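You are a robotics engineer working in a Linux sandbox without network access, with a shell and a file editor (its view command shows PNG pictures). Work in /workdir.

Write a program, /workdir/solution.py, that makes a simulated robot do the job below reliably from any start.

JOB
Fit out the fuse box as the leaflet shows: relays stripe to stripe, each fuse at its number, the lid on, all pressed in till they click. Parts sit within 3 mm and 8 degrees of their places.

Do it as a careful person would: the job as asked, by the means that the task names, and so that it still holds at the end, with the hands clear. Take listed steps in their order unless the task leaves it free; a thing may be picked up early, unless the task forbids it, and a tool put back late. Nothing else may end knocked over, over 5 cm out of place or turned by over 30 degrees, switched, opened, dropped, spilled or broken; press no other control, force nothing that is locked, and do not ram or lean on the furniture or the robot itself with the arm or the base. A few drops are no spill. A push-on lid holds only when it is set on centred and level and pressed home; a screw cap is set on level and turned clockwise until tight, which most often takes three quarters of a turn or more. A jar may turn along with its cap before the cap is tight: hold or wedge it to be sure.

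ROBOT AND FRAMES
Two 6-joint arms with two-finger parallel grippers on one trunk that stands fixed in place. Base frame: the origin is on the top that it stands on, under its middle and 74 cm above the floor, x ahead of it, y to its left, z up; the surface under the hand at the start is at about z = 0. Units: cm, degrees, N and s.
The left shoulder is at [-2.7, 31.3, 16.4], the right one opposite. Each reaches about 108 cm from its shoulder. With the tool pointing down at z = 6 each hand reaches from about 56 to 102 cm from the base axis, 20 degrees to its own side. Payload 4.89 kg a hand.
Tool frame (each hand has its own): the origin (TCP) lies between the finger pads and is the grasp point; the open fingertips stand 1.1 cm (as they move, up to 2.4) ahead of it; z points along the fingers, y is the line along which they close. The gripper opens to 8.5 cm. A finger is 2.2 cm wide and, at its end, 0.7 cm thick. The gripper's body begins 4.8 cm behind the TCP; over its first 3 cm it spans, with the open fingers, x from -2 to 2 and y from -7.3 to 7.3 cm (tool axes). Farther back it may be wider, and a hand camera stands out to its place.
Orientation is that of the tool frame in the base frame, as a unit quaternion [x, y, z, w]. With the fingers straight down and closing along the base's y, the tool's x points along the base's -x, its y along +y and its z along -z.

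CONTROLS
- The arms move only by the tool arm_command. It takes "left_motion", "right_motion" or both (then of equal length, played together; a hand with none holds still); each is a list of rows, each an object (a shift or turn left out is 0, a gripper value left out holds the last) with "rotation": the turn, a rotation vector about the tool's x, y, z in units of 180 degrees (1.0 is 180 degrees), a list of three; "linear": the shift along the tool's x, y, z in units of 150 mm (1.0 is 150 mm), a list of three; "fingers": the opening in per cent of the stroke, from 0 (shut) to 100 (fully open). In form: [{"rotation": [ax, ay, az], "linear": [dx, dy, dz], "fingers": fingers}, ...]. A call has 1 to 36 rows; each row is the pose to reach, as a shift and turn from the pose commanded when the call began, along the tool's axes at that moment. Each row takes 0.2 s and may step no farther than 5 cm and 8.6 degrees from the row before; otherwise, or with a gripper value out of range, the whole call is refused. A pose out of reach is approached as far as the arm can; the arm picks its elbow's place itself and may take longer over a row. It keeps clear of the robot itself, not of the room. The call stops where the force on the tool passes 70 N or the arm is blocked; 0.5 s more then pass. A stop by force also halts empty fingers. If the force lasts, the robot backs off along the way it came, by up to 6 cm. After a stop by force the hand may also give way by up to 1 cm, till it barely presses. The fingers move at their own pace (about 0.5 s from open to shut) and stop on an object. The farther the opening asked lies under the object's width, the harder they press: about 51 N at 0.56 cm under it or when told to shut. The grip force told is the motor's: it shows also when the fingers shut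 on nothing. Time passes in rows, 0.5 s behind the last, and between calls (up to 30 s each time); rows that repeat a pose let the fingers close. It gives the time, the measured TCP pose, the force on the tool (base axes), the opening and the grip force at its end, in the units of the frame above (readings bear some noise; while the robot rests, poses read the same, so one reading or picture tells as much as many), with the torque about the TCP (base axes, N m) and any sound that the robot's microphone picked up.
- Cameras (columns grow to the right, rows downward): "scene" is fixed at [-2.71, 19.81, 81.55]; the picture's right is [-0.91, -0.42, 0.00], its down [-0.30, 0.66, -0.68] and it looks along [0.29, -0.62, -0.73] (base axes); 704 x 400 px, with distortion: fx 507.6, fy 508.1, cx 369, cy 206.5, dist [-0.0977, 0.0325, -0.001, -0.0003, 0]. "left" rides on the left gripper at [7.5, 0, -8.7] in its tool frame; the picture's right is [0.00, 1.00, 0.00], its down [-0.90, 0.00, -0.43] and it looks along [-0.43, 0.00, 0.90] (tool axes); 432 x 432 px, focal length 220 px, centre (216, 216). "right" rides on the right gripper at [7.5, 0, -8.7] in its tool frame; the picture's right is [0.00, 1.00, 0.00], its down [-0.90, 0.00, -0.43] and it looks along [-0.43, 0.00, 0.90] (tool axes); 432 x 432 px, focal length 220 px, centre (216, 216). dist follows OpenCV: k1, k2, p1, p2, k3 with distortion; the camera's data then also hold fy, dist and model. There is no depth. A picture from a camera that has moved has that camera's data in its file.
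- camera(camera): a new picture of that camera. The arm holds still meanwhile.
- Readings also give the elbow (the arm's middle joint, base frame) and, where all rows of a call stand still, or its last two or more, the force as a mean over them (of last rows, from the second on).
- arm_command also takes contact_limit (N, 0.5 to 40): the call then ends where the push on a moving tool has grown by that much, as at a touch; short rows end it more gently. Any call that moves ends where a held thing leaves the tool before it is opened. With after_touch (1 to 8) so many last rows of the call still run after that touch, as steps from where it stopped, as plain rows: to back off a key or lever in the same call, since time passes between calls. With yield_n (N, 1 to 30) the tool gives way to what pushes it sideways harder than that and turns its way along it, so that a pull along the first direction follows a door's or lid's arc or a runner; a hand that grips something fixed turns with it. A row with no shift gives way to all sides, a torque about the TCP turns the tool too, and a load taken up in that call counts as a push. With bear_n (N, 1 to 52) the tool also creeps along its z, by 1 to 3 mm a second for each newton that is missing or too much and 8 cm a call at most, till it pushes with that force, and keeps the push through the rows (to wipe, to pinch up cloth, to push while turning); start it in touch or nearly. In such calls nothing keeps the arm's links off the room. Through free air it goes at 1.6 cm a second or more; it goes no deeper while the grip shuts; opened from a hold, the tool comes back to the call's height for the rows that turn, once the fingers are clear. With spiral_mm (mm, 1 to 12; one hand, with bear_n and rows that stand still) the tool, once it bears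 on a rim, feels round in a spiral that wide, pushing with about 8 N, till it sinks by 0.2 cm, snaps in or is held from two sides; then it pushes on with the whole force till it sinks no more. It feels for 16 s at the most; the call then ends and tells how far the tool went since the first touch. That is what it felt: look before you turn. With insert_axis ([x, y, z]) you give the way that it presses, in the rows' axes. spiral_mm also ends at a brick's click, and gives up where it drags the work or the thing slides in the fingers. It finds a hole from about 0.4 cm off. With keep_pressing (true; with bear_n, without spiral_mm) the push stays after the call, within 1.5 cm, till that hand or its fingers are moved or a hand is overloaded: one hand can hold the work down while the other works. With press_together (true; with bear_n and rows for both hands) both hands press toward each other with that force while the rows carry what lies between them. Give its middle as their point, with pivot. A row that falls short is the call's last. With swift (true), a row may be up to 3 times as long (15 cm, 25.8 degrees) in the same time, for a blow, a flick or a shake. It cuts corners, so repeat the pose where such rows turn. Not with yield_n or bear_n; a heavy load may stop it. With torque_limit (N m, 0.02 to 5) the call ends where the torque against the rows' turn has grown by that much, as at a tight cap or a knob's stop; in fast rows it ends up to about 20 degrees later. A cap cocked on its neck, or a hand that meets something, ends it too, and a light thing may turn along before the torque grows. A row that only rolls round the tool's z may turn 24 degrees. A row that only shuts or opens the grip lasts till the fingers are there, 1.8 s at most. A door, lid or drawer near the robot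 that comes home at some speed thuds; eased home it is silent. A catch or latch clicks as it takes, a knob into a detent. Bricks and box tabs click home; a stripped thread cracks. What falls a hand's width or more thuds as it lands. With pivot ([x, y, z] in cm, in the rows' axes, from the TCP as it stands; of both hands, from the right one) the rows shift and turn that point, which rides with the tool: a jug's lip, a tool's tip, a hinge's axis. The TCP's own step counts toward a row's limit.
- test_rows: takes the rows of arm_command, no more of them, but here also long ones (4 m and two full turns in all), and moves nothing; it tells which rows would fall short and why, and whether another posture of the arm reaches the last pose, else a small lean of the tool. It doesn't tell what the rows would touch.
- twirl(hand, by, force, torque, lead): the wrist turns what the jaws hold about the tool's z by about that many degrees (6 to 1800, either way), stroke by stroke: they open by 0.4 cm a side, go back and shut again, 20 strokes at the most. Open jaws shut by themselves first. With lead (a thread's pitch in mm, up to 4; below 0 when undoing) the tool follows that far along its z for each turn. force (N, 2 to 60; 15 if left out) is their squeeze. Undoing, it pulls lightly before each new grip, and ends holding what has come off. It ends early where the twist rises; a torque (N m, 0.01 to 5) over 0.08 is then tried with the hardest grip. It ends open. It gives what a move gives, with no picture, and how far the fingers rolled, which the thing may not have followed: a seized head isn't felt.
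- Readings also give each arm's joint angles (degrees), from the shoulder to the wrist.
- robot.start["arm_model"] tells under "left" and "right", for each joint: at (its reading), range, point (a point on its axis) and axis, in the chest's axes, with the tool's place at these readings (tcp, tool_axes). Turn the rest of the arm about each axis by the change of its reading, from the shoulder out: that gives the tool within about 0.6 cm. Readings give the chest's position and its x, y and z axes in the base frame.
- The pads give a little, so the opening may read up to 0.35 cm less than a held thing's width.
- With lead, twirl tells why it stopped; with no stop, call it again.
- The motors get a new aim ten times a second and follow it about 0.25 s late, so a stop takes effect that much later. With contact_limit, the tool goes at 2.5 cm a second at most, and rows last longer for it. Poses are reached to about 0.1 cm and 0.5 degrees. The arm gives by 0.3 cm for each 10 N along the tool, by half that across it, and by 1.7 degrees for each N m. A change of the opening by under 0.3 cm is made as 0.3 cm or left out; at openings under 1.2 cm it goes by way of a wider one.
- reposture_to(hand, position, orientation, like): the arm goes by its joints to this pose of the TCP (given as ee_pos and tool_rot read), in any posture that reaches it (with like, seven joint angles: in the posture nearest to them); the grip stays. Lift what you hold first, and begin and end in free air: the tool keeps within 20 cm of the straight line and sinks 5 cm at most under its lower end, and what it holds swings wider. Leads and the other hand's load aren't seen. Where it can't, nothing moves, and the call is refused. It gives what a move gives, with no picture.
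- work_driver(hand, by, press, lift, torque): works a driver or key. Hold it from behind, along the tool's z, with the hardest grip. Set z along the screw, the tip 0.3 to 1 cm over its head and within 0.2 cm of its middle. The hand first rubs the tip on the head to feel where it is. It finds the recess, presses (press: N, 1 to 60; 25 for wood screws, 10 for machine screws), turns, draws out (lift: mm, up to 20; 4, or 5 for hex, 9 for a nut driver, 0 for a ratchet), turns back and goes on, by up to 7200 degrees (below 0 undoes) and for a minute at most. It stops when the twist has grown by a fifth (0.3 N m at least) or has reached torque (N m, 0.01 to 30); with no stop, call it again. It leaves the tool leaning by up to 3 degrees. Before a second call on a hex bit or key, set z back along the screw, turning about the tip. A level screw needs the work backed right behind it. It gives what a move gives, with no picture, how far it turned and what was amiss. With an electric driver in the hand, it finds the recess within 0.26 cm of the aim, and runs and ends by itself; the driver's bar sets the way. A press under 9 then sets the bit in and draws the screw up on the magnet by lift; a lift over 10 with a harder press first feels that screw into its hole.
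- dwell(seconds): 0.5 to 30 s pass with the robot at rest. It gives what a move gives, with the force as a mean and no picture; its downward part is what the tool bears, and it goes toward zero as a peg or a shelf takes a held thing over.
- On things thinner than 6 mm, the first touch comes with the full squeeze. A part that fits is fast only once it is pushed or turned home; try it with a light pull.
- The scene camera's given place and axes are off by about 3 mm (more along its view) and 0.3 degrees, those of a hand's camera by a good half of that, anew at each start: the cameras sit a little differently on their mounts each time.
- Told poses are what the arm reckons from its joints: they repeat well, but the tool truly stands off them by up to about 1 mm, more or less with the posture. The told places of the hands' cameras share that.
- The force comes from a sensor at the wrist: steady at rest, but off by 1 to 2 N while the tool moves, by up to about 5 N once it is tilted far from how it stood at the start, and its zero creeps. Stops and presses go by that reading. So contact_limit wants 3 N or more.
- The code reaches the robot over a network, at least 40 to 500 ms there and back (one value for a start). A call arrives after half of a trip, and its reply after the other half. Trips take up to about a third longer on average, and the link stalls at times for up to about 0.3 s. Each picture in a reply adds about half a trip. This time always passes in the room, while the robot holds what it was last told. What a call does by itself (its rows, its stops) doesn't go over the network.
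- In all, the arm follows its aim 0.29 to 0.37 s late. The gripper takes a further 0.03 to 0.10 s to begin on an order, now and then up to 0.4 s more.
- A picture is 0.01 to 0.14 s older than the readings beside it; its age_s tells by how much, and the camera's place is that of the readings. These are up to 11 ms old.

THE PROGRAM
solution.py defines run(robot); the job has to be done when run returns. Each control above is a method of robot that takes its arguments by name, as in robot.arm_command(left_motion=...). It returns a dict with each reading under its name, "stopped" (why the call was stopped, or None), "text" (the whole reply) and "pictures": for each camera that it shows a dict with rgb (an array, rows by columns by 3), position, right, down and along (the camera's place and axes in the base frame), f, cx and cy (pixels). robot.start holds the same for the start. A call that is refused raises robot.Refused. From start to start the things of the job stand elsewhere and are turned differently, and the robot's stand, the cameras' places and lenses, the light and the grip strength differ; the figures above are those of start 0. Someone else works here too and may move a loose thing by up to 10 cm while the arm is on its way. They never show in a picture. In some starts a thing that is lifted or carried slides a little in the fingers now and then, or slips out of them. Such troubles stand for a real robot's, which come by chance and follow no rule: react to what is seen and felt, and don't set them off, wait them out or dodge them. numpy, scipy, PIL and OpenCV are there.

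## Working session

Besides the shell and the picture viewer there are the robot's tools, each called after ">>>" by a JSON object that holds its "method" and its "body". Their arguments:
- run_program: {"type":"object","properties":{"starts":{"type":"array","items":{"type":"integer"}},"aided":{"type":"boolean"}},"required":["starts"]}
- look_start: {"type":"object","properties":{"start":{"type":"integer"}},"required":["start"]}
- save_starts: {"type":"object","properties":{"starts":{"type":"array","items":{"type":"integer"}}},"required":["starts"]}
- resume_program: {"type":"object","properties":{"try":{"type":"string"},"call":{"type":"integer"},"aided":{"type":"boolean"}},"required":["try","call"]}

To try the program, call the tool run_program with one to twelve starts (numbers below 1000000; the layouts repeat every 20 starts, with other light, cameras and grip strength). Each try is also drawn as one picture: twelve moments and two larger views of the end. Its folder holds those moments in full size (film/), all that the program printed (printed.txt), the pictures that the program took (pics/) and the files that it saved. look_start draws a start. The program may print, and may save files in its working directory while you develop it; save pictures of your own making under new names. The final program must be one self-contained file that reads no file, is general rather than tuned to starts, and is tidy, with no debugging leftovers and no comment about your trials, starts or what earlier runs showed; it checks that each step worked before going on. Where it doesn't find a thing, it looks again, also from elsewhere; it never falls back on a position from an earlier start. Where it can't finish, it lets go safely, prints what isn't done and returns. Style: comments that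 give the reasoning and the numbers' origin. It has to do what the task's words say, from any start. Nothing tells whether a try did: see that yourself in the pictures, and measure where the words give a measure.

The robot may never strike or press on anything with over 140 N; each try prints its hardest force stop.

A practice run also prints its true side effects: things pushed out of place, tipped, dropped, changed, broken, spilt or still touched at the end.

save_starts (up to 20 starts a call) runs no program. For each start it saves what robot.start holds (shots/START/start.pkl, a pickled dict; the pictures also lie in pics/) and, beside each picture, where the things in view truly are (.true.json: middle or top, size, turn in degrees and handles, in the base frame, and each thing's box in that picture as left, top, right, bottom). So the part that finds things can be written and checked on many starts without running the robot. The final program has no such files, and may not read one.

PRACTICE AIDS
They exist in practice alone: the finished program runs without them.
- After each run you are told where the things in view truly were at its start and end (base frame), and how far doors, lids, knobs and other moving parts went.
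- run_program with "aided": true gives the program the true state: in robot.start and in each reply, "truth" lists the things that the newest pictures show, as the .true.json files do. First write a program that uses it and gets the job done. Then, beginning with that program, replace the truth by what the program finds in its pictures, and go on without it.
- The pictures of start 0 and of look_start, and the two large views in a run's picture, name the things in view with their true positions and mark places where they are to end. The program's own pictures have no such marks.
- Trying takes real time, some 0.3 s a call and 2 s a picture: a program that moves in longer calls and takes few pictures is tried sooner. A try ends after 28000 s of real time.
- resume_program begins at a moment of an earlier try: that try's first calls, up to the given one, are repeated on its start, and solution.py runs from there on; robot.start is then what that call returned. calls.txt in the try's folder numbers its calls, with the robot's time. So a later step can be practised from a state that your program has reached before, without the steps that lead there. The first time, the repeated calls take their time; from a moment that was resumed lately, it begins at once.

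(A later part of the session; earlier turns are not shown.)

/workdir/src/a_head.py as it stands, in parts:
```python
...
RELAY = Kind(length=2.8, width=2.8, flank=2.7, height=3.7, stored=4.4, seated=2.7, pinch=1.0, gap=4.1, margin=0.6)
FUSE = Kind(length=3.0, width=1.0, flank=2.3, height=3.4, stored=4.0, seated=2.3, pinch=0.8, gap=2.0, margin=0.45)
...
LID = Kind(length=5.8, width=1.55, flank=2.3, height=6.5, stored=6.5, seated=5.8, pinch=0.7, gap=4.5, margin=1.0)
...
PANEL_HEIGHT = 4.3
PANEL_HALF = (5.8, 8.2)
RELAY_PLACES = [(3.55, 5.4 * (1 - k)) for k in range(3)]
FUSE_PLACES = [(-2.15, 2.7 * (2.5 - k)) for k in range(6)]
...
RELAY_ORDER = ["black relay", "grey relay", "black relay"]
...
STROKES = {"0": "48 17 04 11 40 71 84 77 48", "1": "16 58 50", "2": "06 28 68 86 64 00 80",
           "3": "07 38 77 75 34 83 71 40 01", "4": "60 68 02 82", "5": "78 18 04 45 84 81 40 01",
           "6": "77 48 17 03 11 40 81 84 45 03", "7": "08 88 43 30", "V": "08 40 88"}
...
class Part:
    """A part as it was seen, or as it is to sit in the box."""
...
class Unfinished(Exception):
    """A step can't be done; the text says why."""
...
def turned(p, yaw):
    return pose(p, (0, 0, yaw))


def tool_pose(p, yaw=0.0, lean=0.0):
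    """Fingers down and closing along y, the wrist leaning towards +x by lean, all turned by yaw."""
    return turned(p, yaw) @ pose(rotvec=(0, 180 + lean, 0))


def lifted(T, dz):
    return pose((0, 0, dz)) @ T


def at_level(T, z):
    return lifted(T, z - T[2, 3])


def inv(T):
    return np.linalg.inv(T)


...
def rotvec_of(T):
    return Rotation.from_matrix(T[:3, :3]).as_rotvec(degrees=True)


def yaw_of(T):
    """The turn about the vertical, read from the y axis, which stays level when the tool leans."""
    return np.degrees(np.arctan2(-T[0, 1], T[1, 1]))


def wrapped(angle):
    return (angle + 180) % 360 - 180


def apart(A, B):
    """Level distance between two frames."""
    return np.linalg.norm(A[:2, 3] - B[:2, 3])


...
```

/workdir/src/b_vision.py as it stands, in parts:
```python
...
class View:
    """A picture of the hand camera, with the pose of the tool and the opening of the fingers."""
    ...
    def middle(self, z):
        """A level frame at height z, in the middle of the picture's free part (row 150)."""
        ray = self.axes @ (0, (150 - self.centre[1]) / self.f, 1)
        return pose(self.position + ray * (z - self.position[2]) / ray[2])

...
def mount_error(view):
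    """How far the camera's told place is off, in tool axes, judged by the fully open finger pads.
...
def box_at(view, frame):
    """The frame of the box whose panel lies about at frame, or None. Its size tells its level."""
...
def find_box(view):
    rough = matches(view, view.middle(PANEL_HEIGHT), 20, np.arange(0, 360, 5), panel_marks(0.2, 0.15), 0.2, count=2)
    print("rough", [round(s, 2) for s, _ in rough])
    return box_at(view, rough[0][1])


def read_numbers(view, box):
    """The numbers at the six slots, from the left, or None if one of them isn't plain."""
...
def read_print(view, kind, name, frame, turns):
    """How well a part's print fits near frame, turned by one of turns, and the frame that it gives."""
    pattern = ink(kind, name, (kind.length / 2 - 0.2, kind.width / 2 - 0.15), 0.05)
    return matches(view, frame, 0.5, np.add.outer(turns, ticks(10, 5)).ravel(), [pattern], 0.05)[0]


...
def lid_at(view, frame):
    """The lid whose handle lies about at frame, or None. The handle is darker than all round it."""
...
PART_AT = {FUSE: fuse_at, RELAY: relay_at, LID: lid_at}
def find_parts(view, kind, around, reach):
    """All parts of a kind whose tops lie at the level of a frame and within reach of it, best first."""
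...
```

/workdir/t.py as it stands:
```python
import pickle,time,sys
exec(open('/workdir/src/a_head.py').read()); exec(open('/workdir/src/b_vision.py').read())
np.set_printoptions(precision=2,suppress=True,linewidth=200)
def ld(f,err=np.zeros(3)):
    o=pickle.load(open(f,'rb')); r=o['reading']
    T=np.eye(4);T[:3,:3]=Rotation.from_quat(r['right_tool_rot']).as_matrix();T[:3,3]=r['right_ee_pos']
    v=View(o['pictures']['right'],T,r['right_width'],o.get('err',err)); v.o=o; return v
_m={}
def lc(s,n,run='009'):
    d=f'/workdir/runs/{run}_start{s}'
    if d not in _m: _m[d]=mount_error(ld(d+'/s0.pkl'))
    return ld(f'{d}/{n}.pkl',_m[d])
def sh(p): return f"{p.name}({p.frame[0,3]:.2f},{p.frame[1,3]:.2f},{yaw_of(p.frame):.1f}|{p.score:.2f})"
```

```bash
cd /workdir && cat > /tmp/c.py <<'E'
exec(open('/workdir/t.py').read())
V=[(v,box_at(v,turned((30,-45,4.3),0))) for v in [lc(s,'cal1') for s in (5,8,9,11)]]
for six in ["77 48 17 03 11 40 71 83 74 45 03","87 58 17 04 11 40 71 83 75 45 14 04","86 68 38 06 02 30 60 82 84 55 14","87 68 28 05 03 20 60 82 84 65 25 03"]:
    STROKES['6']=six; print(six)
    for v,b in V: read_numbers(v,b)
E
python3 /tmp/c.py | grep -v box
cat > src/c_hand.py <<'E'
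# ----------------------------------------------------------------------------------------- the hand

OPEN = 8.5


class Hand:
    """The right hand. Every move is reckoned from the measured pose, so errors don't add up."""

    def __init__(self, robot):
        self.robot, self.reading = robot, robot.start
        self.mount_error = np.zeros(3)
        self.column = np.array(robot.start["arm_model"]["right"]["point"][0][:2])    # the arm's first axis

    @property
    def pose(self):
        T = pose(self.reading["right_ee_pos"])
        T[:3, :3] = Rotation.from_quat(self.reading["right_tool_rot"]).as_matrix()
        return T

    @property
    def opening(self):
        return self.reading["right_width"]

    def look(self):
        picture = self.robot.camera(camera="right")["pictures"]["right"]
        return View(picture, self.pose, self.opening, self.mount_error)

    def rows(self, poses, fingers=None):
        steps = [inv(self.pose) @ T for T in poses]
        grip = {} if fingers is None else {"fingers": fingers / OPEN * 100}
        return [{"linear": (D[:3, 3] / 15).tolist(), "rotation": (rotvec_of(D) / 180).tolist(), **grip} for D in steps]

    def command(self, rows, **options):
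        self.reading = self.robot.arm_command(right_motion=rows, **options)

    def reaches(self, poses):
        return "fall short" not in self.robot.test_rows(right_motion=self.rows(poses))["text"]

    def move(self, *goals, step=4.0, fingers=None, **options):
        """Go straight from goal to goal, in rows of step and 8 degrees at most. False if stopped."""
        poses, start = [], self.pose
        for goal in goals:
            shift, turn = (inv(start) @ goal)[:3, 3], rotvec_of(inv(start) @ goal)
            n = int(np.ceil(max(np.linalg.norm(shift) / step, np.linalg.norm(turn) / 8, 1)))
            poses += [start @ pose(shift * k / n, turn * k / n) for k in range(1, n + 1)]
            start = goal
        poses += poses[-1:]    # one more row lets the lagging arm catch up
        if len(poses) > 36:
            return (self.move(poses[30], step=step, fingers=fingers, **options) and self.move(*poses[31:-1], step=step, fingers=fingers, **options))
        self.command(self.rows(poses, fingers), **options)
        return not self.reading["stopped"]

    def grip(self, opening):
        self.command([{"fingers": opening / OPEN * 100}] * 2)

    def route(self, start, goal, level):
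        """Waypoints up to a level, across and down.

        The wrist would meet the arm's own column on a chord close by it, so longer ways bend out
        to 28 cm from it, and the tool has its new bearing by then.
        """
        up, over = (at_level(T, max(T[2, 3], level)) for T in (start, goal))
        way = [up, over, goal]
        if apart(start, goal) > 8:
            via = (up[:3, 3] + over[:3, 3]) / 2
            radial = via[:2] - self.column
            via[:2] = self.column + radial * max(1, 28 / np.linalg.norm(radial))
            way.insert(1, pose(via - over[:3, 3]) @ over)
        return way

    def travel(self, goal, level, fingers=None):
        """Go to a goal by way of a level, and take out what the long move is off by. False if stopped."""
        if not self.move(*self.route(self.pose, goal, level), fingers=fingers):
            return False
        return apart(self.pose, goal) < 0.08 or self.move(goal)

    def press_in(self, down, force, spiral):
        """Bear down along a direction, feeling round for the way in, and push. True if it clicked."""
        self.command([{"linear": [0, 0, 0]}] * 3, bear_n=force, spiral_mm=spiral,
                     insert_axis=(self.pose[:3, :3].T @ down).tolist())
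        return "snap" in self.reading.get("heard", "")


E
cat > src/d_job.py <<'E'
# ------------------------------------------------------------------------------------------ the job

DOWN = np.array([0.0, 0.0, -1.0])
# Views of the table within the right arm's reach: ahead and to both sides, then from in between and
# nearer, then from high up and farther out.
LOOKOUTS = [tool_pose(p, 0, 12) for p in ((33, -45, 22), (28, -68, 24), (28, -22, 20),
                                          (31, -33, 17), (31, -57, 17), (24, -78, 20), (22, -12, 24),
                                          (44, -18, 34), (44, -45, 36), (44, -72, 34))]


class Job:
    def __init__(self, robot):
        self.hand = Hand(robot)
        self.box = None
        self.seen = []    # parts that wait to be fitted
        self.fitted = []

    @property
    def table(self):
        return self.box[2, 3] - PANEL_HEIGHT

    @property
    def travel_level(self):
        """A held part's blades, 4.2 under the tool, then clear the seated relays by 2 cm."""
        return self.box[2, 3] + RELAY.seated + 6.2

    # ---- looking

    def views(self, lookouts):
        """Go to each of the lookouts that is in reach, and look."""
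        for lookout in lookouts:
            level = max(lookout[2, 3], 20)
            if self.hand.reaches(self.hand.route(self.hand.pose, lookout, level)):
                self.hand.travel(lookout, level, fingers=OPEN)
                yield self.hand.look()

    def calibrate(self):
        for view in self.views(LOOKOUTS):
            error = mount_error(view)
            if error is not None:
                self.hand.mount_error = error
                return
        raise Unfinished("the hand camera doesn't show the fingers")

    def survey_box(self):
        """Find the box, measure it from close above, and return the slots' numbers."""
        for view in self.views(LOOKOUTS):
            rough = find_box(view)
            if rough is None:
                continue
            for close in self.views([rough @ tool_pose((2, 0, height), 0, 10) for height in (7, 10)]):
                box = box_at(close, rough)
                numbers = box is not None and read_numbers(close, box)
                if numbers:
                    self.box = box
                    return numbers
        raise Unfinished("no fuse box with readable numbers was found")

    def note_parts(self, view, kind, around, reach):
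        """Remember the parts of a kind that a picture shows outside the box."""
        for part in find_parts(view, kind, at_level(around, self.table + kind.stored), reach):
            in_box = (abs((inv(self.box) @ part.frame)[:2, 3]) < np.add(PANEL_HALF, 1)).all()
            known = [other for other in self.seen if other.kind is kind and apart(other.frame, part.frame) < 1.5]
            if not in_box and all(part.score > other.score for other in known):
                self.seen = [other for other in self.seen if other not in known] + [part]

    def candidates(self, place):
        """Yield the parts seen that belong at a place; when none is left, look from one lookout after another."""
        nearest_first = sorted(LOOKOUTS[:3], key=lambda lookout: apart(lookout, self.hand.pose))
        views = self.views(nearest_first + LOOKOUTS[3:])
        while True:
            fitting = [part for part in self.seen if part.name == place.name]
            if fitting:
                best = max(fitting, key=lambda part: part.score)
                self.seen.remove(best)
                yield best
                continue
            view = next(views, None)
            if view is None:
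                return
            self.note_parts(view, place.kind, view.middle(self.table + place.kind.stored), 22)

    # ---- picking up

    def plan_grip(self, part, place):
        """The tool's pose in the part's frame, and the place's frame, such that both are in reach.

        Near the arm's column the wrist has to lean outwards. It leans about the line along which
        the fingers close, so the pads stay flat on the part. Fuses and the lid fit both ways round.
        """
        kind, hand = part.kind, self.hand
        options = []
        for lean, flip, turn in product((0,) * (kind is LID) + (10, 15, 25, 38, 48), (0, 180), (0,) if kind is RELAY else (0, 180)):
            # The pads are taken to bear 1.5 cm ahead of the tool's origin.
            grip = tool_pose((0, 0, -kind.pinch), flip, lean) @ pose((0, 0, -1.5))
            seat = place.frame @ turned((0, 0, 0), turn)
            yaws = np.array([yaw_of(part.frame @ grip), yaw_of(seat @ grip)])
            options.append((abs(yaws).sum() + abs(yaws[0] - yaws[1]) + 2 * lean, grip, seat))
        for _, grip, seat in sorted(options, key=lambda option: option[0]):
            take, put = part.frame @ grip, seat @ grip
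            way = hand.route(hand.pose, lifted(take, -0.3), self.travel_level)
            if hand.reaches(way + hand.route(take, lifted(put, -0.3), self.carry_level(kind, grip))):
                return grip, seat
        return None, None

    def carry_level(self, kind, grip):
        """The tool's level at which a held part clears the seated relays by 2 cm."""
        return self.box[2, 3] + RELAY.seated + 2.0 + kind.height + grip[2, 3]

    def look_closely(self, part, grip):
        """Look at a part from 4.5 cm over its grip, and follow it if it has been moved. None if it is gone."""
        kind = part.kind
        for _ in range(3):
            self.hand.travel(lifted(part.frame @ grip, 4.5), self.travel_level, fingers=kind.gap)
            view = self.hand.look()
            found = PART_AT[kind](view, part.frame)
            if found is None or found.name != part.name:
                self.note_parts(view, kind, part.frame, 14)
                return None
            if abs(wrapped(yaw_of(found.frame) - yaw_of(part.frame))) > 90 and kind is not RELAY:
                found.frame = found.frame @ turned((0, 0, 0), 180)
            if apart(found.frame, part.frame) < 0.5 and abs(wrapped(yaw_of(found.frame) - yaw_of(part.frame))) < 6:
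                return found
            part = found
        return None

    def holds(self, kind):
        """The pads give, so the opening may read 0.35 cm under the width."""
        return -0.35 < self.hand.opening - kind.width < 0.25

    def pick(self, place):
        """Take a part for a place. Returns the part and the tool's pose that will seat it."""
        hand = self.hand
        for _, part in zip(range(6), self.candidates(place)):
            grip, seat = self.plan_grip(part, place)
            part = grip is not None and self.look_closely(part, grip)
            if not part:
                continue
            take = part.frame @ grip
            if hand.move(lifted(take, 2.5), take, step=1.5, contact_limit=8):
                hand.grip(0)
                if self.holds(part.kind):
                    # Shutting centres the part and squares it; along the pads it is where it was seen.
                    grip[[0, 2], 3] = (inv(part.frame) @ hand.pose)[[0, 2], 3]
                    return part, grip, seat
                hand.grip(part.kind.gap)
            hand.move(lifted(hand.pose, 4.5), step=1.5)
            self.seen.append(part)
        raise Unfinished(f"the {place.name} couldn't be found and gripped")

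    # ---- putting in

    def insert(self, kind, seated):
        """From above its place, press the held part in till it clicks. seated is the tool's pose then."""
        hand = self.hand
        # The blades go in by 1.1 cm; the rest is for a part that has slid down in the fingers.
        hover = lifted(seated, 2.8)
        for force, spiral in ((42, 5), (50, 7), (52, 9)):
            hand.move(hover, step=1.0, contact_limit=8)
            if self.holds(kind) and hand.press_in(DOWN, force, spiral):
                return True
        return False

    def sits_at(self, view, place):
        """Where a part's print is seen in the box, or None if it isn't within 3 mm and 8 degrees of its place."""
        score, frame = read_print(view, place.kind, place.name, place.frame, (0,) if place.kind is RELAY else (0, 180))
        print("sits", place.name, round(score, 2), (frame - place.frame)[:2, 3].round(2))
        return frame if score > 0.45 else None

    def fit(self, place):
        hand, kind = self.hand, place.kind
        part, grip, seat = self.pick(place)
        hand.move(lifted(hand.pose, 2), step=0.7)
        hand.travel(lifted(seat @ grip, 5 if kind is LID else 3.5), self.carry_level(kind, grip))
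        if not self.holds(kind):
            raise Unfinished(f"the {place.name} slipped out of the fingers")
        if not self.insert(kind, seat @ grip):
            raise Unfinished(f"the {place.name} didn't click in")
        hand.grip(kind.gap)
        hand.move(lifted(hand.pose, 5), step=2)
        view = hand.look()
        if kind is LID:
            lid = lid_at(view, place.frame)
            print("lid", lid and (lid.score, (lid.frame - place.frame)[:2, 3].round(2)))
        elif self.sits_at(view, place) is None:
            raise Unfinished(f"the {place.name} isn't seen in its place")
        self.fitted.append(place)

    def lid_place(self):
        """Check all parts once more, with the hand turned as it will hold the lid.

        A quarter turn of the wrist shifts the tool's true place by up to 4 mm. The parts show that
        shift, and the lid's place gets it too.
        """
        for yaw in (-90, 90):
            lookout = self.box @ tool_pose((0, 0, 9.7), yaw)
            for view in self.views([lookout]):
                frames = [self.sits_at(view, place) for place in self.fitted]
                shifts = [(frame - place.frame)[:3, 3] for frame, place in zip(frames, self.fitted) if frame is not None]
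                if len(shifts) == len(self.fitted):
                    return Part("lid", LID, pose(np.median(shifts, 0)) @ self.box @ turned((0, 0, LID.seated), yaw))
        raise Unfinished("not all parts are seen in their places")

    def work(self):
        self.calibrate()
        numbers = self.survey_box()
        places = [Part(name, RELAY, self.box @ pose((*p, RELAY.seated))) for name, p in zip(RELAY_ORDER, RELAY_PLACES)]
        places += [Part(f"fuse {n}", FUSE, self.box @ pose((*p, FUSE.seated))) for n, p in zip(numbers, FUSE_PLACES)]
        for place in places:
            self.fit(place)
        self.fit(self.lid_place())


def run(robot):
    job = Job(robot)
    try:
        job.work()
        print("Done: three relays, six fuses and the lid have clicked in.")
    except Unfinished as why:
        print("Not done:", why)
    job.hand.move(at_level(job.hand.pose, 24))
E
cat > src/z_dev.py <<'E'


# ---- dev only
import builtins, pickle, time
np.set_printoptions(precision=2, suppress=True, linewidth=200)
def print(*a):
    with open('log.txt', 'a') as f: builtins.print(*a, file=f)
    if str(a[0]).startswith(('Done', 'Not', '!!')): builtins.print(*a)
_n = [0]
_look, _command, _reaches, _fit, _plan, _closely = Hand.look, Hand.command, Hand.reaches, Job.fit, Job.plan_grip, Job.look_closely
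def look(self):
    o = self.robot.camera(camera="right"); _n[0] += 1
    o['reading'] = {k: v for k, v in self.reading.items() if k not in ('truth', 'pictures')}; o['err'] = self.mount_error
    pickle.dump(o, open(f'v{_n[0]:02d}.pkl', 'wb')); cv2.imwrite(f'v{_n[0]:02d}.png', o['pictures']['right']['rgb'][..., ::-1])
    print(f'  look v{_n[0]:02d}', self.pose[:3, 3])
    return View(o['pictures']['right'], self.pose, self.opening, self.mount_error)
_c = [0]
def command(self, rows, **o):
    goal = self.pose @ pose(np.array(rows[-1].get('linear', (0, 0, 0))) * 15)
    _command(self, rows, **o); r = self.reading
    extra = {k: v for k, v in r.items() if not k.startswith(('left', 'right', 'chest', 'head', 'stopped')) and k not in ('text', 'truth', 'pictures', 'clock')}
    print(f'  {r["clock"]:.0f}s n{len(rows)}', self.pose[:3, 3], 'err', (self.pose - goal)[:3, 3], 'F', r['right_ft_force'], 'w', r['right_width'], list(o)[:1] or '', extra or '', (r['stopped'] or '')[27:90])
def reaches(self, poses):
    t = self.robot.test_rows(right_motion=self.rows(poses))["text"]
    if 'fall short' in t: print('  test', t[:150])
    return 'fall short' not in t
def fit(self, place):
    print('==', place.name); return _fit(self, place)
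def plan(self, part, place):
    g, s = _plan(self, part, place)
    print('  plan', part.name, part.frame[:3, 3], round(yaw_of(part.frame)), round(part.score, 2), g is not None and ('lean', round(np.degrees(np.arccos(-g[2, 2]))), 'yaws', round(yaw_of(part.frame @ g)), round(yaw_of(s @ g))))
    return g, s
def closely(self, part, grip):
    p = _closely(self, part, grip); print('  close', p and (p.name, p.frame[:3, 3], round(yaw_of(p.frame), 1), round(p.score, 2))); return p
Hand.look, Hand.command, Hand.reaches, Job.fit, Job.plan_grip, Job.look_closely = look, command, reaches, fit, plan, closely
E
cat > build.sh <<'E'
#!/bin/sh
cd /workdir; cat src/a_head.py src/b_vision.py src/c_hand.py src/d_job.py > solution.py
[ "$1" = dev ] && cat src/z_dev.py >> solution.py
python3 -m py_compile solution.py
E
chmod +x build.sh; ./build.sh dev
```

```text
77 48 17 03 11 40 71 83 74 45 03
numbers [0.81 0.81 0.79 0.8  0.88 0.85] [0.13 0.17 0.   0.1  0.21 0.16]
numbers [0.76 0.81 0.77 0.76 0.84 0.81] [0.15 0.16 0.   0.12 0.19 0.15]
numbers [0.79 0.82 0.8  0.79 0.87 0.84] [0.13 0.16 0.02 0.09 0.19 0.14]
numbers [0.78 0.8  0.76 0.75 0.83 0.81] [0.14 0.17 0.   0.07 0.17 0.16]
87 58 17 04 11 40 71 83 75 45 14 04
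numbers [0.81 0.81 0.77 0.8  0.88 0.85] [0.12 0.17 0.   0.1  0.21 0.16]
numbers [0.76 0.81 0.75 0.76 0.84 0.81] [0.12 0.16 0.   0.12 0.19 0.16]
numbers [0.79 0.82 0.78 0.79 0.87 0.84] [0.12 0.16 0.   0.09 0.19 0.15]
numbers [0.78 0.8  0.73 0.75 0.83 0.81] [0.12 0.17 0.   0.07 0.17 0.16]
86 68 38 06 02 30 60 82 84 55 14
numbers [0.81 0.81 0.78 0.8  0.88 0.85] [0.15 0.17 0.   0.1  0.21 0.16]
numbers [0.76 0.81 0.75 0.76 0.84 0.81] [0.15 0.16 0.   0.12 0.19 0.16]
numbers [0.79 0.82 0.79 0.79 0.87 0.84] [0.15 0.16 0.01 0.09 0.19 0.15]
numbers [0.78 0.8  0.74 0.75 0.83 0.81] [0.15 0.17 0.   0.07 0.17 0.16]
87 68 28 05 03 20 60 82 84 65 25 03
numbers [0.81 0.81 0.8  0.8  0.88 0.85] [0.17 0.17 0.   0.1  0.21 0.12]
numbers [0.76 0.81 0.78 0.76 0.84 0.81] [0.17 0.16 0.   0.12 0.19 0.12]
numbers [0.79 0.82 0.81 0.79 0.87 0.84] [0.17 0.16 0.03 0.09 0.19 0.11]
numbers [0.78 0.8  0.76 0.75 0.83 0.81] [0.17 0.17 0.   0.07 0.17 0.12]
```

```bash
cd /workdir && cat build.sh && cat src/a_head.py && cat src/b_vision.py
```

```text
#!/bin/sh
cd /workdir; cat src/a_head.py src/b_vision.py src/c_hand.py src/d_job.py > solution.py
[ "$1" = dev ] && cat src/z_dev.py >> solution.py
python3 -m py_compile solution.py
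"""Fit out the fuse box: three relays, six fuses, then the lid, each pressed in till it clicks.

The right arm does it all and sees with its hand camera. Lengths are in cm, angles in degrees and
forces in N. Poses are 4 x 4 matrices in the base frame.
"""
from dataclasses import dataclass
from itertools import product

import cv2
import numpy as np
from scipy.optimize import linear_sum_assignment
from scipy.spatial.transform import Rotation


# ---------------------------------------------------------------------------------------- the kit
# These are the kit's own sizes. Where its things stand is found in the pictures.

@dataclass(frozen=True)
class Kind:
    """A kind of part. Its frame lies in the middle of its top, z up; the fingers close along y."""
    length: float    # of the top, along x
    width: float     # of the top, along y
    flank: float     # height of the body under that top
    height: float    # from the top down to the tips of the blades, or to the lid's rim
    stored: float    # the top's height over the table as it waits to be fitted
    seated: float    # the top's height over the panel when it has clicked home
    pinch: float     # how far under the top the pads take it
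    gap: float       # opening of the fingers that passes round it, yet between its neighbours
    margin: float    # rim of background that is matched along with it in a picture


RELAY = Kind(length=2.8, width=2.8, flank=2.7, height=3.7, stored=4.4, seated=2.7, pinch=1.0, gap=4.1, margin=0.6)
FUSE = Kind(length=3.0, width=1.0, flank=2.3, height=3.4, stored=4.0, seated=2.3, pinch=0.8, gap=2.0, margin=0.45)
# The lid is clear, so its dark handle stands for it.
LID = Kind(length=5.8, width=1.55, flank=2.3, height=6.5, stored=6.5, seated=5.8, pinch=0.7, gap=4.5, margin=1.0)

# The box's frame lies in the middle of its panel; x runs from the row of fuses to the row of relays.
PANEL_HEIGHT = 4.3
PANEL_HALF = (5.8, 8.2)
RELAY_PLACES = [(3.55, 5.4 * (1 - k)) for k in range(3)]
FUSE_PLACES = [(-2.15, 2.7 * (2.5 - k)) for k in range(6)]
NUMBER_X = -4.38    # where each slot's number is printed

# The leaflet: relays first, the grey one in the middle, then the fuses, each row from the left.
RELAY_ORDER = ["black relay", "grey relay", "black relay"]
# The colour code of blade fuses as hues: yellow, green, orange, red, blue and brown.
FUSE_HUES = {"20": 54, "30": 139, "40": 22, "50": -1, "60": 215, "70": 23}
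# The printed characters as pen strokes on a grid from 0 to 8: pairs of right and up.
STROKES = {"0": "48 17 04 11 40 71 84 77 48", "1": "16 58 50", "2": "06 28 68 86 64 00 80",
           "3": "07 38 77 75 34 83 71 40 01", "4": "60 68 02 82", "5": "78 18 04 45 84 81 40 01",
           "6": "77 48 17 03 11 40 81 84 45 03", "7": "08 88 43 30", "V": "08 40 88"}


@dataclass(eq=False)
class Part:
    """A part as it was seen, or as it is to sit in the box."""
    name: str
    kind: Kind
    frame: np.ndarray
    score: float = 0.0


class Unfinished(Exception):
    """A step can't be done; the text says why."""


# ----------------------------------------------------------------------------------------- frames

def pose(p=(0, 0, 0), rotvec=(0, 0, 0)):
    T = np.eye(4)
    T[:3, :3] = Rotation.from_rotvec(rotvec, degrees=True).as_matrix()
    T[:3, 3] = p
    return T


def turned(p, yaw):
    return pose(p, (0, 0, yaw))


def tool_pose(p, yaw=0.0, lean=0.0):
    """Fingers down and closing along y, the wrist leaning towards +x by lean, all turned by yaw."""
    return turned(p, yaw) @ pose(rotvec=(0, 180 + lean, 0))


def lifted(T, dz):
    return pose((0, 0, dz)) @ T


def at_level(T, z):
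    return lifted(T, z - T[2, 3])


def inv(T):
    return np.linalg.inv(T)


def apply(T, points):
    return np.asarray(points, float) @ T[:3, :3].T + T[:3, 3]


def rotvec_of(T):
    return Rotation.from_matrix(T[:3, :3]).as_rotvec(degrees=True)


def yaw_of(T):
    """The turn about the vertical, read from the y axis, which stays level when the tool leans."""
    return np.degrees(np.arctan2(-T[0, 1], T[1, 1]))


def wrapped(angle):
    return (angle + 180) % 360 - 180


def apart(A, B):
    """Level distance between two frames."""
    return np.linalg.norm(A[:2, 3] - B[:2, 3])


def ticks(half, step):
    return np.arange(-round(half / step), round(half / step) + 1) * step


def grid(half_x, half_y, step):
    return np.stack(np.broadcast_arrays(ticks(half_x, step)[:, None], ticks(half_y, step), 0.0), -1)


# --------------------------------------------------------------------------------------- pictures

class View:
    """A picture of the hand camera, with the pose of the tool and the opening of the fingers."""

    def __init__(self, picture, tool, opening, mount_error):
        self.rgb = cv2.GaussianBlur(picture["rgb"].astype(np.float32), (0, 0), 0.6)
        self.tool, self.opening = tool, opening
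        self.axes = np.array([picture[k] for k in ("right", "down", "along")], float).T
        self.position = picture["position"] - tool[:3, :3] @ mount_error
        self.f = picture["f"]
        self.centre = np.array([picture["cx"], picture["cy"]]) - 0.5

    def project(self, points):
        p = (points - self.position) @ self.axes
        return self.centre + self.f * p[..., :2] / np.maximum(p[..., 2:], 1e-3)

    def shows(self, points):
        """Whether points lie in the picture and clear of the gripper, which begins at row 235."""
        col, row = np.moveaxis(self.project(points), -1, 0)
        off_middle = abs(col - self.centre[0])
        between = off_middle < self.f * self.opening / 2 / 12    # the fingertips are 12 cm away
        return (off_middle < 205) & (row > 10) & (row < np.where(between, 330, 235))

    def middle(self, z):
        """A level frame at height z, in the middle of the picture's free part (row 150)."""
        ray = self.axes @ (0, (150 - self.centre[1]) / self.f, 1)
        return pose(self.position + ray * (z - self.position[2]) / ray[2])

    def plan(self, frame, half_x, half_y, step):
        """The xy plane of a frame as seen from above: rows run along x, columns along y."""
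        q = self.project(apply(frame, grid(half_x, half_y, step))).astype(np.float32)
        return cv2.remap(self.rgb, q, None, cv2.INTER_LINEAR, borderMode=cv2.BORDER_REPLICATE)

    def colour(self, frame, x, y, half_x, half_y):
        return np.median(self.plan(frame @ pose((x, y, 0)), half_x, half_y, 0.05), (0, 1))


def mount_error(view):
    """How far the camera's told place is off, in tool axes, judged by the fully open finger pads.

    The told place errs by about as much as a slot forgives. Each pad shows a light side face at
    x = 1.1, from 4.37 to 4.88 off the middle and back to z = -2.6. Three of its edges border on
    the dark gripper, so the background doesn't matter. None if an edge isn't there.
    """
    edges = []
    for side in (1, -1):
        line = [(1.1, side * y, z) for y, z in ((4.88, -0.6), (4.88, -2.6), (4.37, -2.6), (4.37, 0.8))][::-side]
        edges += [np.linspace(a, b, 12)[1:-1] for a, b in zip(line, line[1:])]
    slopes = [cv2.Sobel(view.rgb.mean(2), cv2.CV_32F, *order) / 8 for order in ((1, 0), (0, 1))]
    error = np.zeros(3)
    for reach, step in ((0.72, 0.06), (0.06, 0.02), (0.02, 0.005)):    # a pixel is about 0.04 cm there
        trials = error + np.array(list(product(ticks(reach, step), repeat=3)))
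        q = view.project(apply(view.tool, np.array(edges) + trials[:, None, None]))
        run = q[:, :, -1] - q[:, :, 0]
        flat = q.reshape(len(q), -1, 2).astype(np.float32)
        dx, dy = (cv2.remap(s, flat, None, cv2.INTER_LINEAR).reshape(q.shape[:3]).mean(2) for s in slopes)
        across = np.maximum(dx * run[..., 1] - dy * run[..., 0], 0) / np.linalg.norm(run, axis=-1)
        best = np.sqrt(across).sum(1).argmax()    # the root keeps one strong edge from outvoting the rest
        error = trials[best]
    return error if across[best].min() > 2 else None


# ------------------------------------------------------------------------------- matching patterns

def lettering(text, height, x=0.0, y=0.0, yaw=0.0):
    """Pen lines, each with its width, of bold text centred on (x, y). At yaw 0 it reads along +x."""
    pen, pitch = 0.2 * height, 0.78 * height
    lines = []
    for k, character in enumerate(text):
        unit = np.array([(int(a), int(b), 4) for a, b in STROKES[character].split()]) / 8 - 0.5
        line = unit * (0.68 * height - pen, height - pen, 0) + ((k - (len(text) - 1) / 2) * pitch, 0, 0)
        lines.append((apply(turned((x, y, 0), yaw), line)[:, :2], pen))
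    return lines


def rectangle(length, width, x=0.0, y=0.0):
    """A rectangle as a closed line."""
    return np.array([(-1, -1), (-1, 1), (1, 1), (1, -1), (-1, -1)]) * (length / 2, width / 2) + (x, y)


def paint(half, step, lines=(), shapes=(), blur=0.07):
    """Draw pen lines and the convex hulls of shapes as View.plan would show them."""
    fine = 4
    points = grid(*half, step)
    canvas = np.zeros((len(points) * fine, points.shape[1] * fine), np.uint8)

    def pixels(p):
        return np.round((p - points[0, 0, :2]) / step * fine + fine // 2).astype(np.int32)[:, ::-1]

    for line, pen in lines:
        cv2.polylines(canvas, [pixels(line)], False, 1, max(1, round(pen / step * fine)))
    for shape in shapes:
        cv2.fillConvexPoly(canvas, cv2.convexHull(pixels(shape)), 1)
    blurred = cv2.GaussianBlur(canvas.astype(np.float32), (0, 0), blur / step * fine)
    return blurred[fine // 2::fine, fine // 2::fine]


def matches(view, around, reach, yaws, areas, step, count=1):
    """The best places of a pattern in the plane of a frame, within reach of it, as (score, frame).

    The pattern is a list of painted areas, each of a colour of its own. The score, from 0 to 1, is
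    the share of the picture's variance that they explain, so light and colour cast don't change
    it. Three grey levels of noise are added to that variance to keep blank patches out.
    """
    rows, cols = areas[0].shape
    basis, weights, _ = np.linalg.svd(np.array([(a - a.mean()).ravel() for a in areas]).T, full_matrices=False)
    units = (basis.T[weights > 0.01 * weights[0]] / np.sqrt(rows * cols)).astype(np.float32)
    points = grid(reach, reach, step)
    half = points[-1, -1, :2] + np.array([rows // 2, cols // 2]) * step
    found = []
    for yaw in yaws:
        frame = around @ turned((0, 0, 0), yaw)
        plan = view.plan(frame, *half, step)
        explained = sum(cv2.filter2D(plan, -1, unit.reshape(rows, cols)) ** 2 for unit in units)
        variance = cv2.blur(plan * plan, (cols, rows)) - cv2.blur(plan, (cols, rows)) ** 2
        score = (explained.sum(-1) / (variance + 3 ** 2).sum(-1))[rows // 2:-(rows // 2), cols // 2:-(cols // 2)]
        if count > 1:
            score *= view.shows(apply(frame, points))
        peaks = np.flatnonzero(score == cv2.dilate(score, np.ones((7, 7))))
        for peak in peaks[np.argsort(-score.flat[peaks])[:count]]:
            found.append((float(score.flat[peak]), frame @ pose(points.reshape(-1, 3)[peak])))
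    best = []
    for score, frame in sorted(found, key=lambda match: -match[0]):
        if len(best) < count and all(apart(frame, other) > 1.5 for _, other in best):
            best.append((score, frame))
    return best


# ------------------------------------------------------------------------------------ the empty box

def panel_marks(step, blur):
    """The panel's white outlines and stripes, and the dark holes of the fuses' slots."""
    half = (5.3, 7.7)
    outlines = [(rectangle(3.15, 1.15, *p), 0.1) for p in FUSE_PLACES]
    outlines += [(rectangle(3.15, 3.15, *p), 0.1) for p in RELAY_PLACES]
    outlines += [line for _, y in FUSE_PLACES for line in lettering("60", 0.86, NUMBER_X, y, -90)]
    stripes = [rectangle(0.46, 2.66, x - 1.94, y) for x, y in RELAY_PLACES]
    holes = [rectangle(1.05, 0.38, x + side, y) for x, y in FUSE_PLACES for side in (-0.8, 0.8)]
    return [paint(half, step, outlines, stripes, blur), paint(half, step, shapes=holes, blur=blur)]


def box_at(view, frame):
    """The frame of the box whose panel lies about at frame, or None. Its size tells its level."""
    for step, reach, yaws, levels in ((0.1, 0.8, ticks(3, 1), ticks(0.9, 0.3)),
                                      (0.04, 0.16, ticks(0.5, 0.25), ticks(0.16, 0.08))):
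        marks = panel_marks(step, 0.07)
        score, frame = max((matches(view, lifted(frame, dz), reach, yaws, marks, step)[0] for dz in levels),
                           key=lambda match: match[0])
    print("box", round(score, 2), frame[:3, 3].round(2), round(yaw_of(frame), 2))
    return frame if score > 0.3 else None


def find_box(view):
    rough = matches(view, view.middle(PANEL_HEIGHT), 20, np.arange(0, 360, 5), panel_marks(0.2, 0.15), 0.2, count=2)
    print("rough", [round(s, 2) for s, _ in rough])
    return box_at(view, rough[0][1])


def read_numbers(view, box):
    """The numbers at the six slots, from the left, or None if one of them isn't plain."""
    numbers = list(FUSE_HUES)
    prints = [[paint((0.5, 0.7), 0.04, lettering(number, 0.86, yaw=-90))] for number in numbers]
    scores = np.array([[matches(view, box @ pose((NUMBER_X, y, 0)), 0.12, [0], pattern, 0.04)[0][0]
                        for pattern in prints] for _, y in FUSE_PLACES])
    slots, best = linear_sum_assignment(-scores)    # each number is there once
    print("numbers", scores[slots, best].round(2), (scores[slots, best] - np.sort(scores, 1)[:, -2]).round(2))
    return [numbers[k] for k in best] if scores[slots, best].min() > 0.5 else None


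# ---------------------------------------------------------------------------------------- the parts

RELAY_TEXT_X, RELAY_STRIPE_X = 0.35, -0.9


def relay_text(x):
    return lettering("12", 0.65, x, 0.42, -90) + lettering("V", 0.7, x, -0.6, -90)


def ink(kind, name, half, step):
    """The print on a part's top: a fuse's number, or a relay's stripe and its "12 V"."""
    if kind is FUSE:
        return paint(half, step, lettering(name[-2:], 0.7))
    return paint(half, step, relay_text(RELAY_TEXT_X), [rectangle(0.56, 2.45, RELAY_STRIPE_X)])


def looks(kind, name, step, eye=None):
    """The areas of a part that differ in colour: its top, its print and, seen from eye, its flanks."""
    half = (kind.length / 2 + kind.margin, kind.width / 2 + kind.margin)
    top = rectangle(kind.length, kind.width)
    areas = [paint(half, step, shapes=[top])]
    if kind is not LID:
        areas.append(ink(kind, name, half, step))
    if eye is not None:
        foot = top + (eye[:2] - top) * kind.flank / (eye[2] + kind.flank)
        areas.append(paint(half, step, shapes=[np.vstack([top, foot])]))
    return areas


def read_print(view, kind, name, frame, turns):
    """How well a part's print fits near frame, turned by one of turns, and the frame that it gives."""
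    pattern = ink(kind, name, (kind.length / 2 - 0.2, kind.width / 2 - 0.15), 0.05)
    return matches(view, frame, 0.5, np.add.outer(turns, ticks(10, 5)).ravel(), [pattern], 0.05)[0]


def fit_looks(view, kind, name, frame):
    """Fit the whole look of a part, first roughly and then finely."""
    for step, reach, yaws in ((0.08, kind.margin, ticks(9, 3)), (0.03, 0.12, ticks(2, 1))):
        areas = looks(kind, name, step, apply(inv(frame), view.position))
        score, frame = matches(view, frame, reach, yaws, areas, step)[0]
    return Part(name, kind, frame, score)


def hue(rgb):
    return np.degrees(np.arctan2(np.sqrt(3) * (rgb[1] - rgb[2]), 2 * rgb[0] - rgb[1] - rgb[2]))


def saturation(rgb):
    return np.ptp(rgb) / (max(rgb) + 1)


def fuse_at(view, frame):
    """The fuse whose top lies about at frame, or None.

    Glare pales a colour but leaves its hue. That narrows it to one number, or for orange and brown
    to two. The print then has to fit: a real one scores 0.65 or more, the grain of wood about 0.5.
    """
    body = (view.colour(frame, 1.0, 0, 0.2, 0.2) + view.colour(frame, -1.0, 0, 0.2, 0.2)) / 2
    names = [f"fuse {number}" for number, colour in FUSE_HUES.items()
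             if saturation(body) > 0.2 and abs(wrapped(hue(body) - colour)) < 17]
    legible, frame, name = max(((*read_print(view, FUSE, name, frame, (0, 180)), name) for name in names),
                               key=lambda reading: reading[0], default=(0, frame, None))
    if legible < 0.57:
        return None
    fuse = fit_looks(view, FUSE, name, frame)
    return fuse if fuse.score > 0.45 else None


def relay_at(view, frame):
    """The relay whose top lies about at frame, or None.

    Any bright edge may pass for the stripe, so the text has to fit too. Bright light washes the
    grey relay's text out, but its outline then makes up for that. The black top is up to half as
    bright as the stripe, the grey one at least two thirds.
    """
    legible, frame = read_print(view, RELAY, "relay", frame, (0, 90, 180, 270))
    if legible < 0.2 or saturation(view.colour(frame, 1.0, 0, 0.15, 1.0)) > 0.35:
        return None
    relay = fit_looks(view, RELAY, "relay", frame)
    text = paint((0.6, 1.15), 0.05, relay_text(0))
    legible, _ = matches(view, relay.frame @ pose((RELAY_TEXT_X, 0, 0)), 0.15, [0], [text], 0.05)[0]
    body, stripe = (view.colour(relay.frame, x, 0, 0.15, 1.0).mean() for x in (1.0, RELAY_STRIPE_X))
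    relay.name = "black relay" if body < 0.6 * stripe else "grey relay"
    return relay if relay.score + legible > 1.1 else None


def lid_at(view, frame):
    """The lid whose handle lies about at frame, or None. The handle is darker than all round it."""
    lid = fit_looks(view, LID, "lid", frame)
    body = view.colour(lid.frame, 0, 0, 2.2, 0.5)
    ends = [(side * LID.length / 2, 0, 0) for side in (1, -1)]
    beside = [view.colour(lid.frame, x, y, 0.4, 0.4).mean() for x, y in ((4.4, 0), (-4.4, 0), (0, 2.3), (0, -2.3))]
    dark = min(beside) > 1.05 * body.mean() and np.median(beside) > 1.35 * body.mean() and saturation(body) < 0.33
    return lid if dark and lid.score > 0.5 and view.shows(apply(lid.frame, ends)).all() else None


PART_AT = {FUSE: fuse_at, RELAY: relay_at, LID: lid_at}


def find_parts(view, kind, around, reach):
    """All parts of a kind whose tops lie at the level of a frame and within reach of it, best first."""
    step = kind.margin / 3.2
    yaws = np.arange(0, 360 if kind is RELAY else 180, 15)
    rough = matches(view, around, reach, yaws, looks(kind, "00", step), step, count=12)
    parts = [PART_AT[kind](view, frame) for score, frame in rough if score > 0.35]
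    return sorted(filter(None, parts), key=lambda part: -part.score)
```

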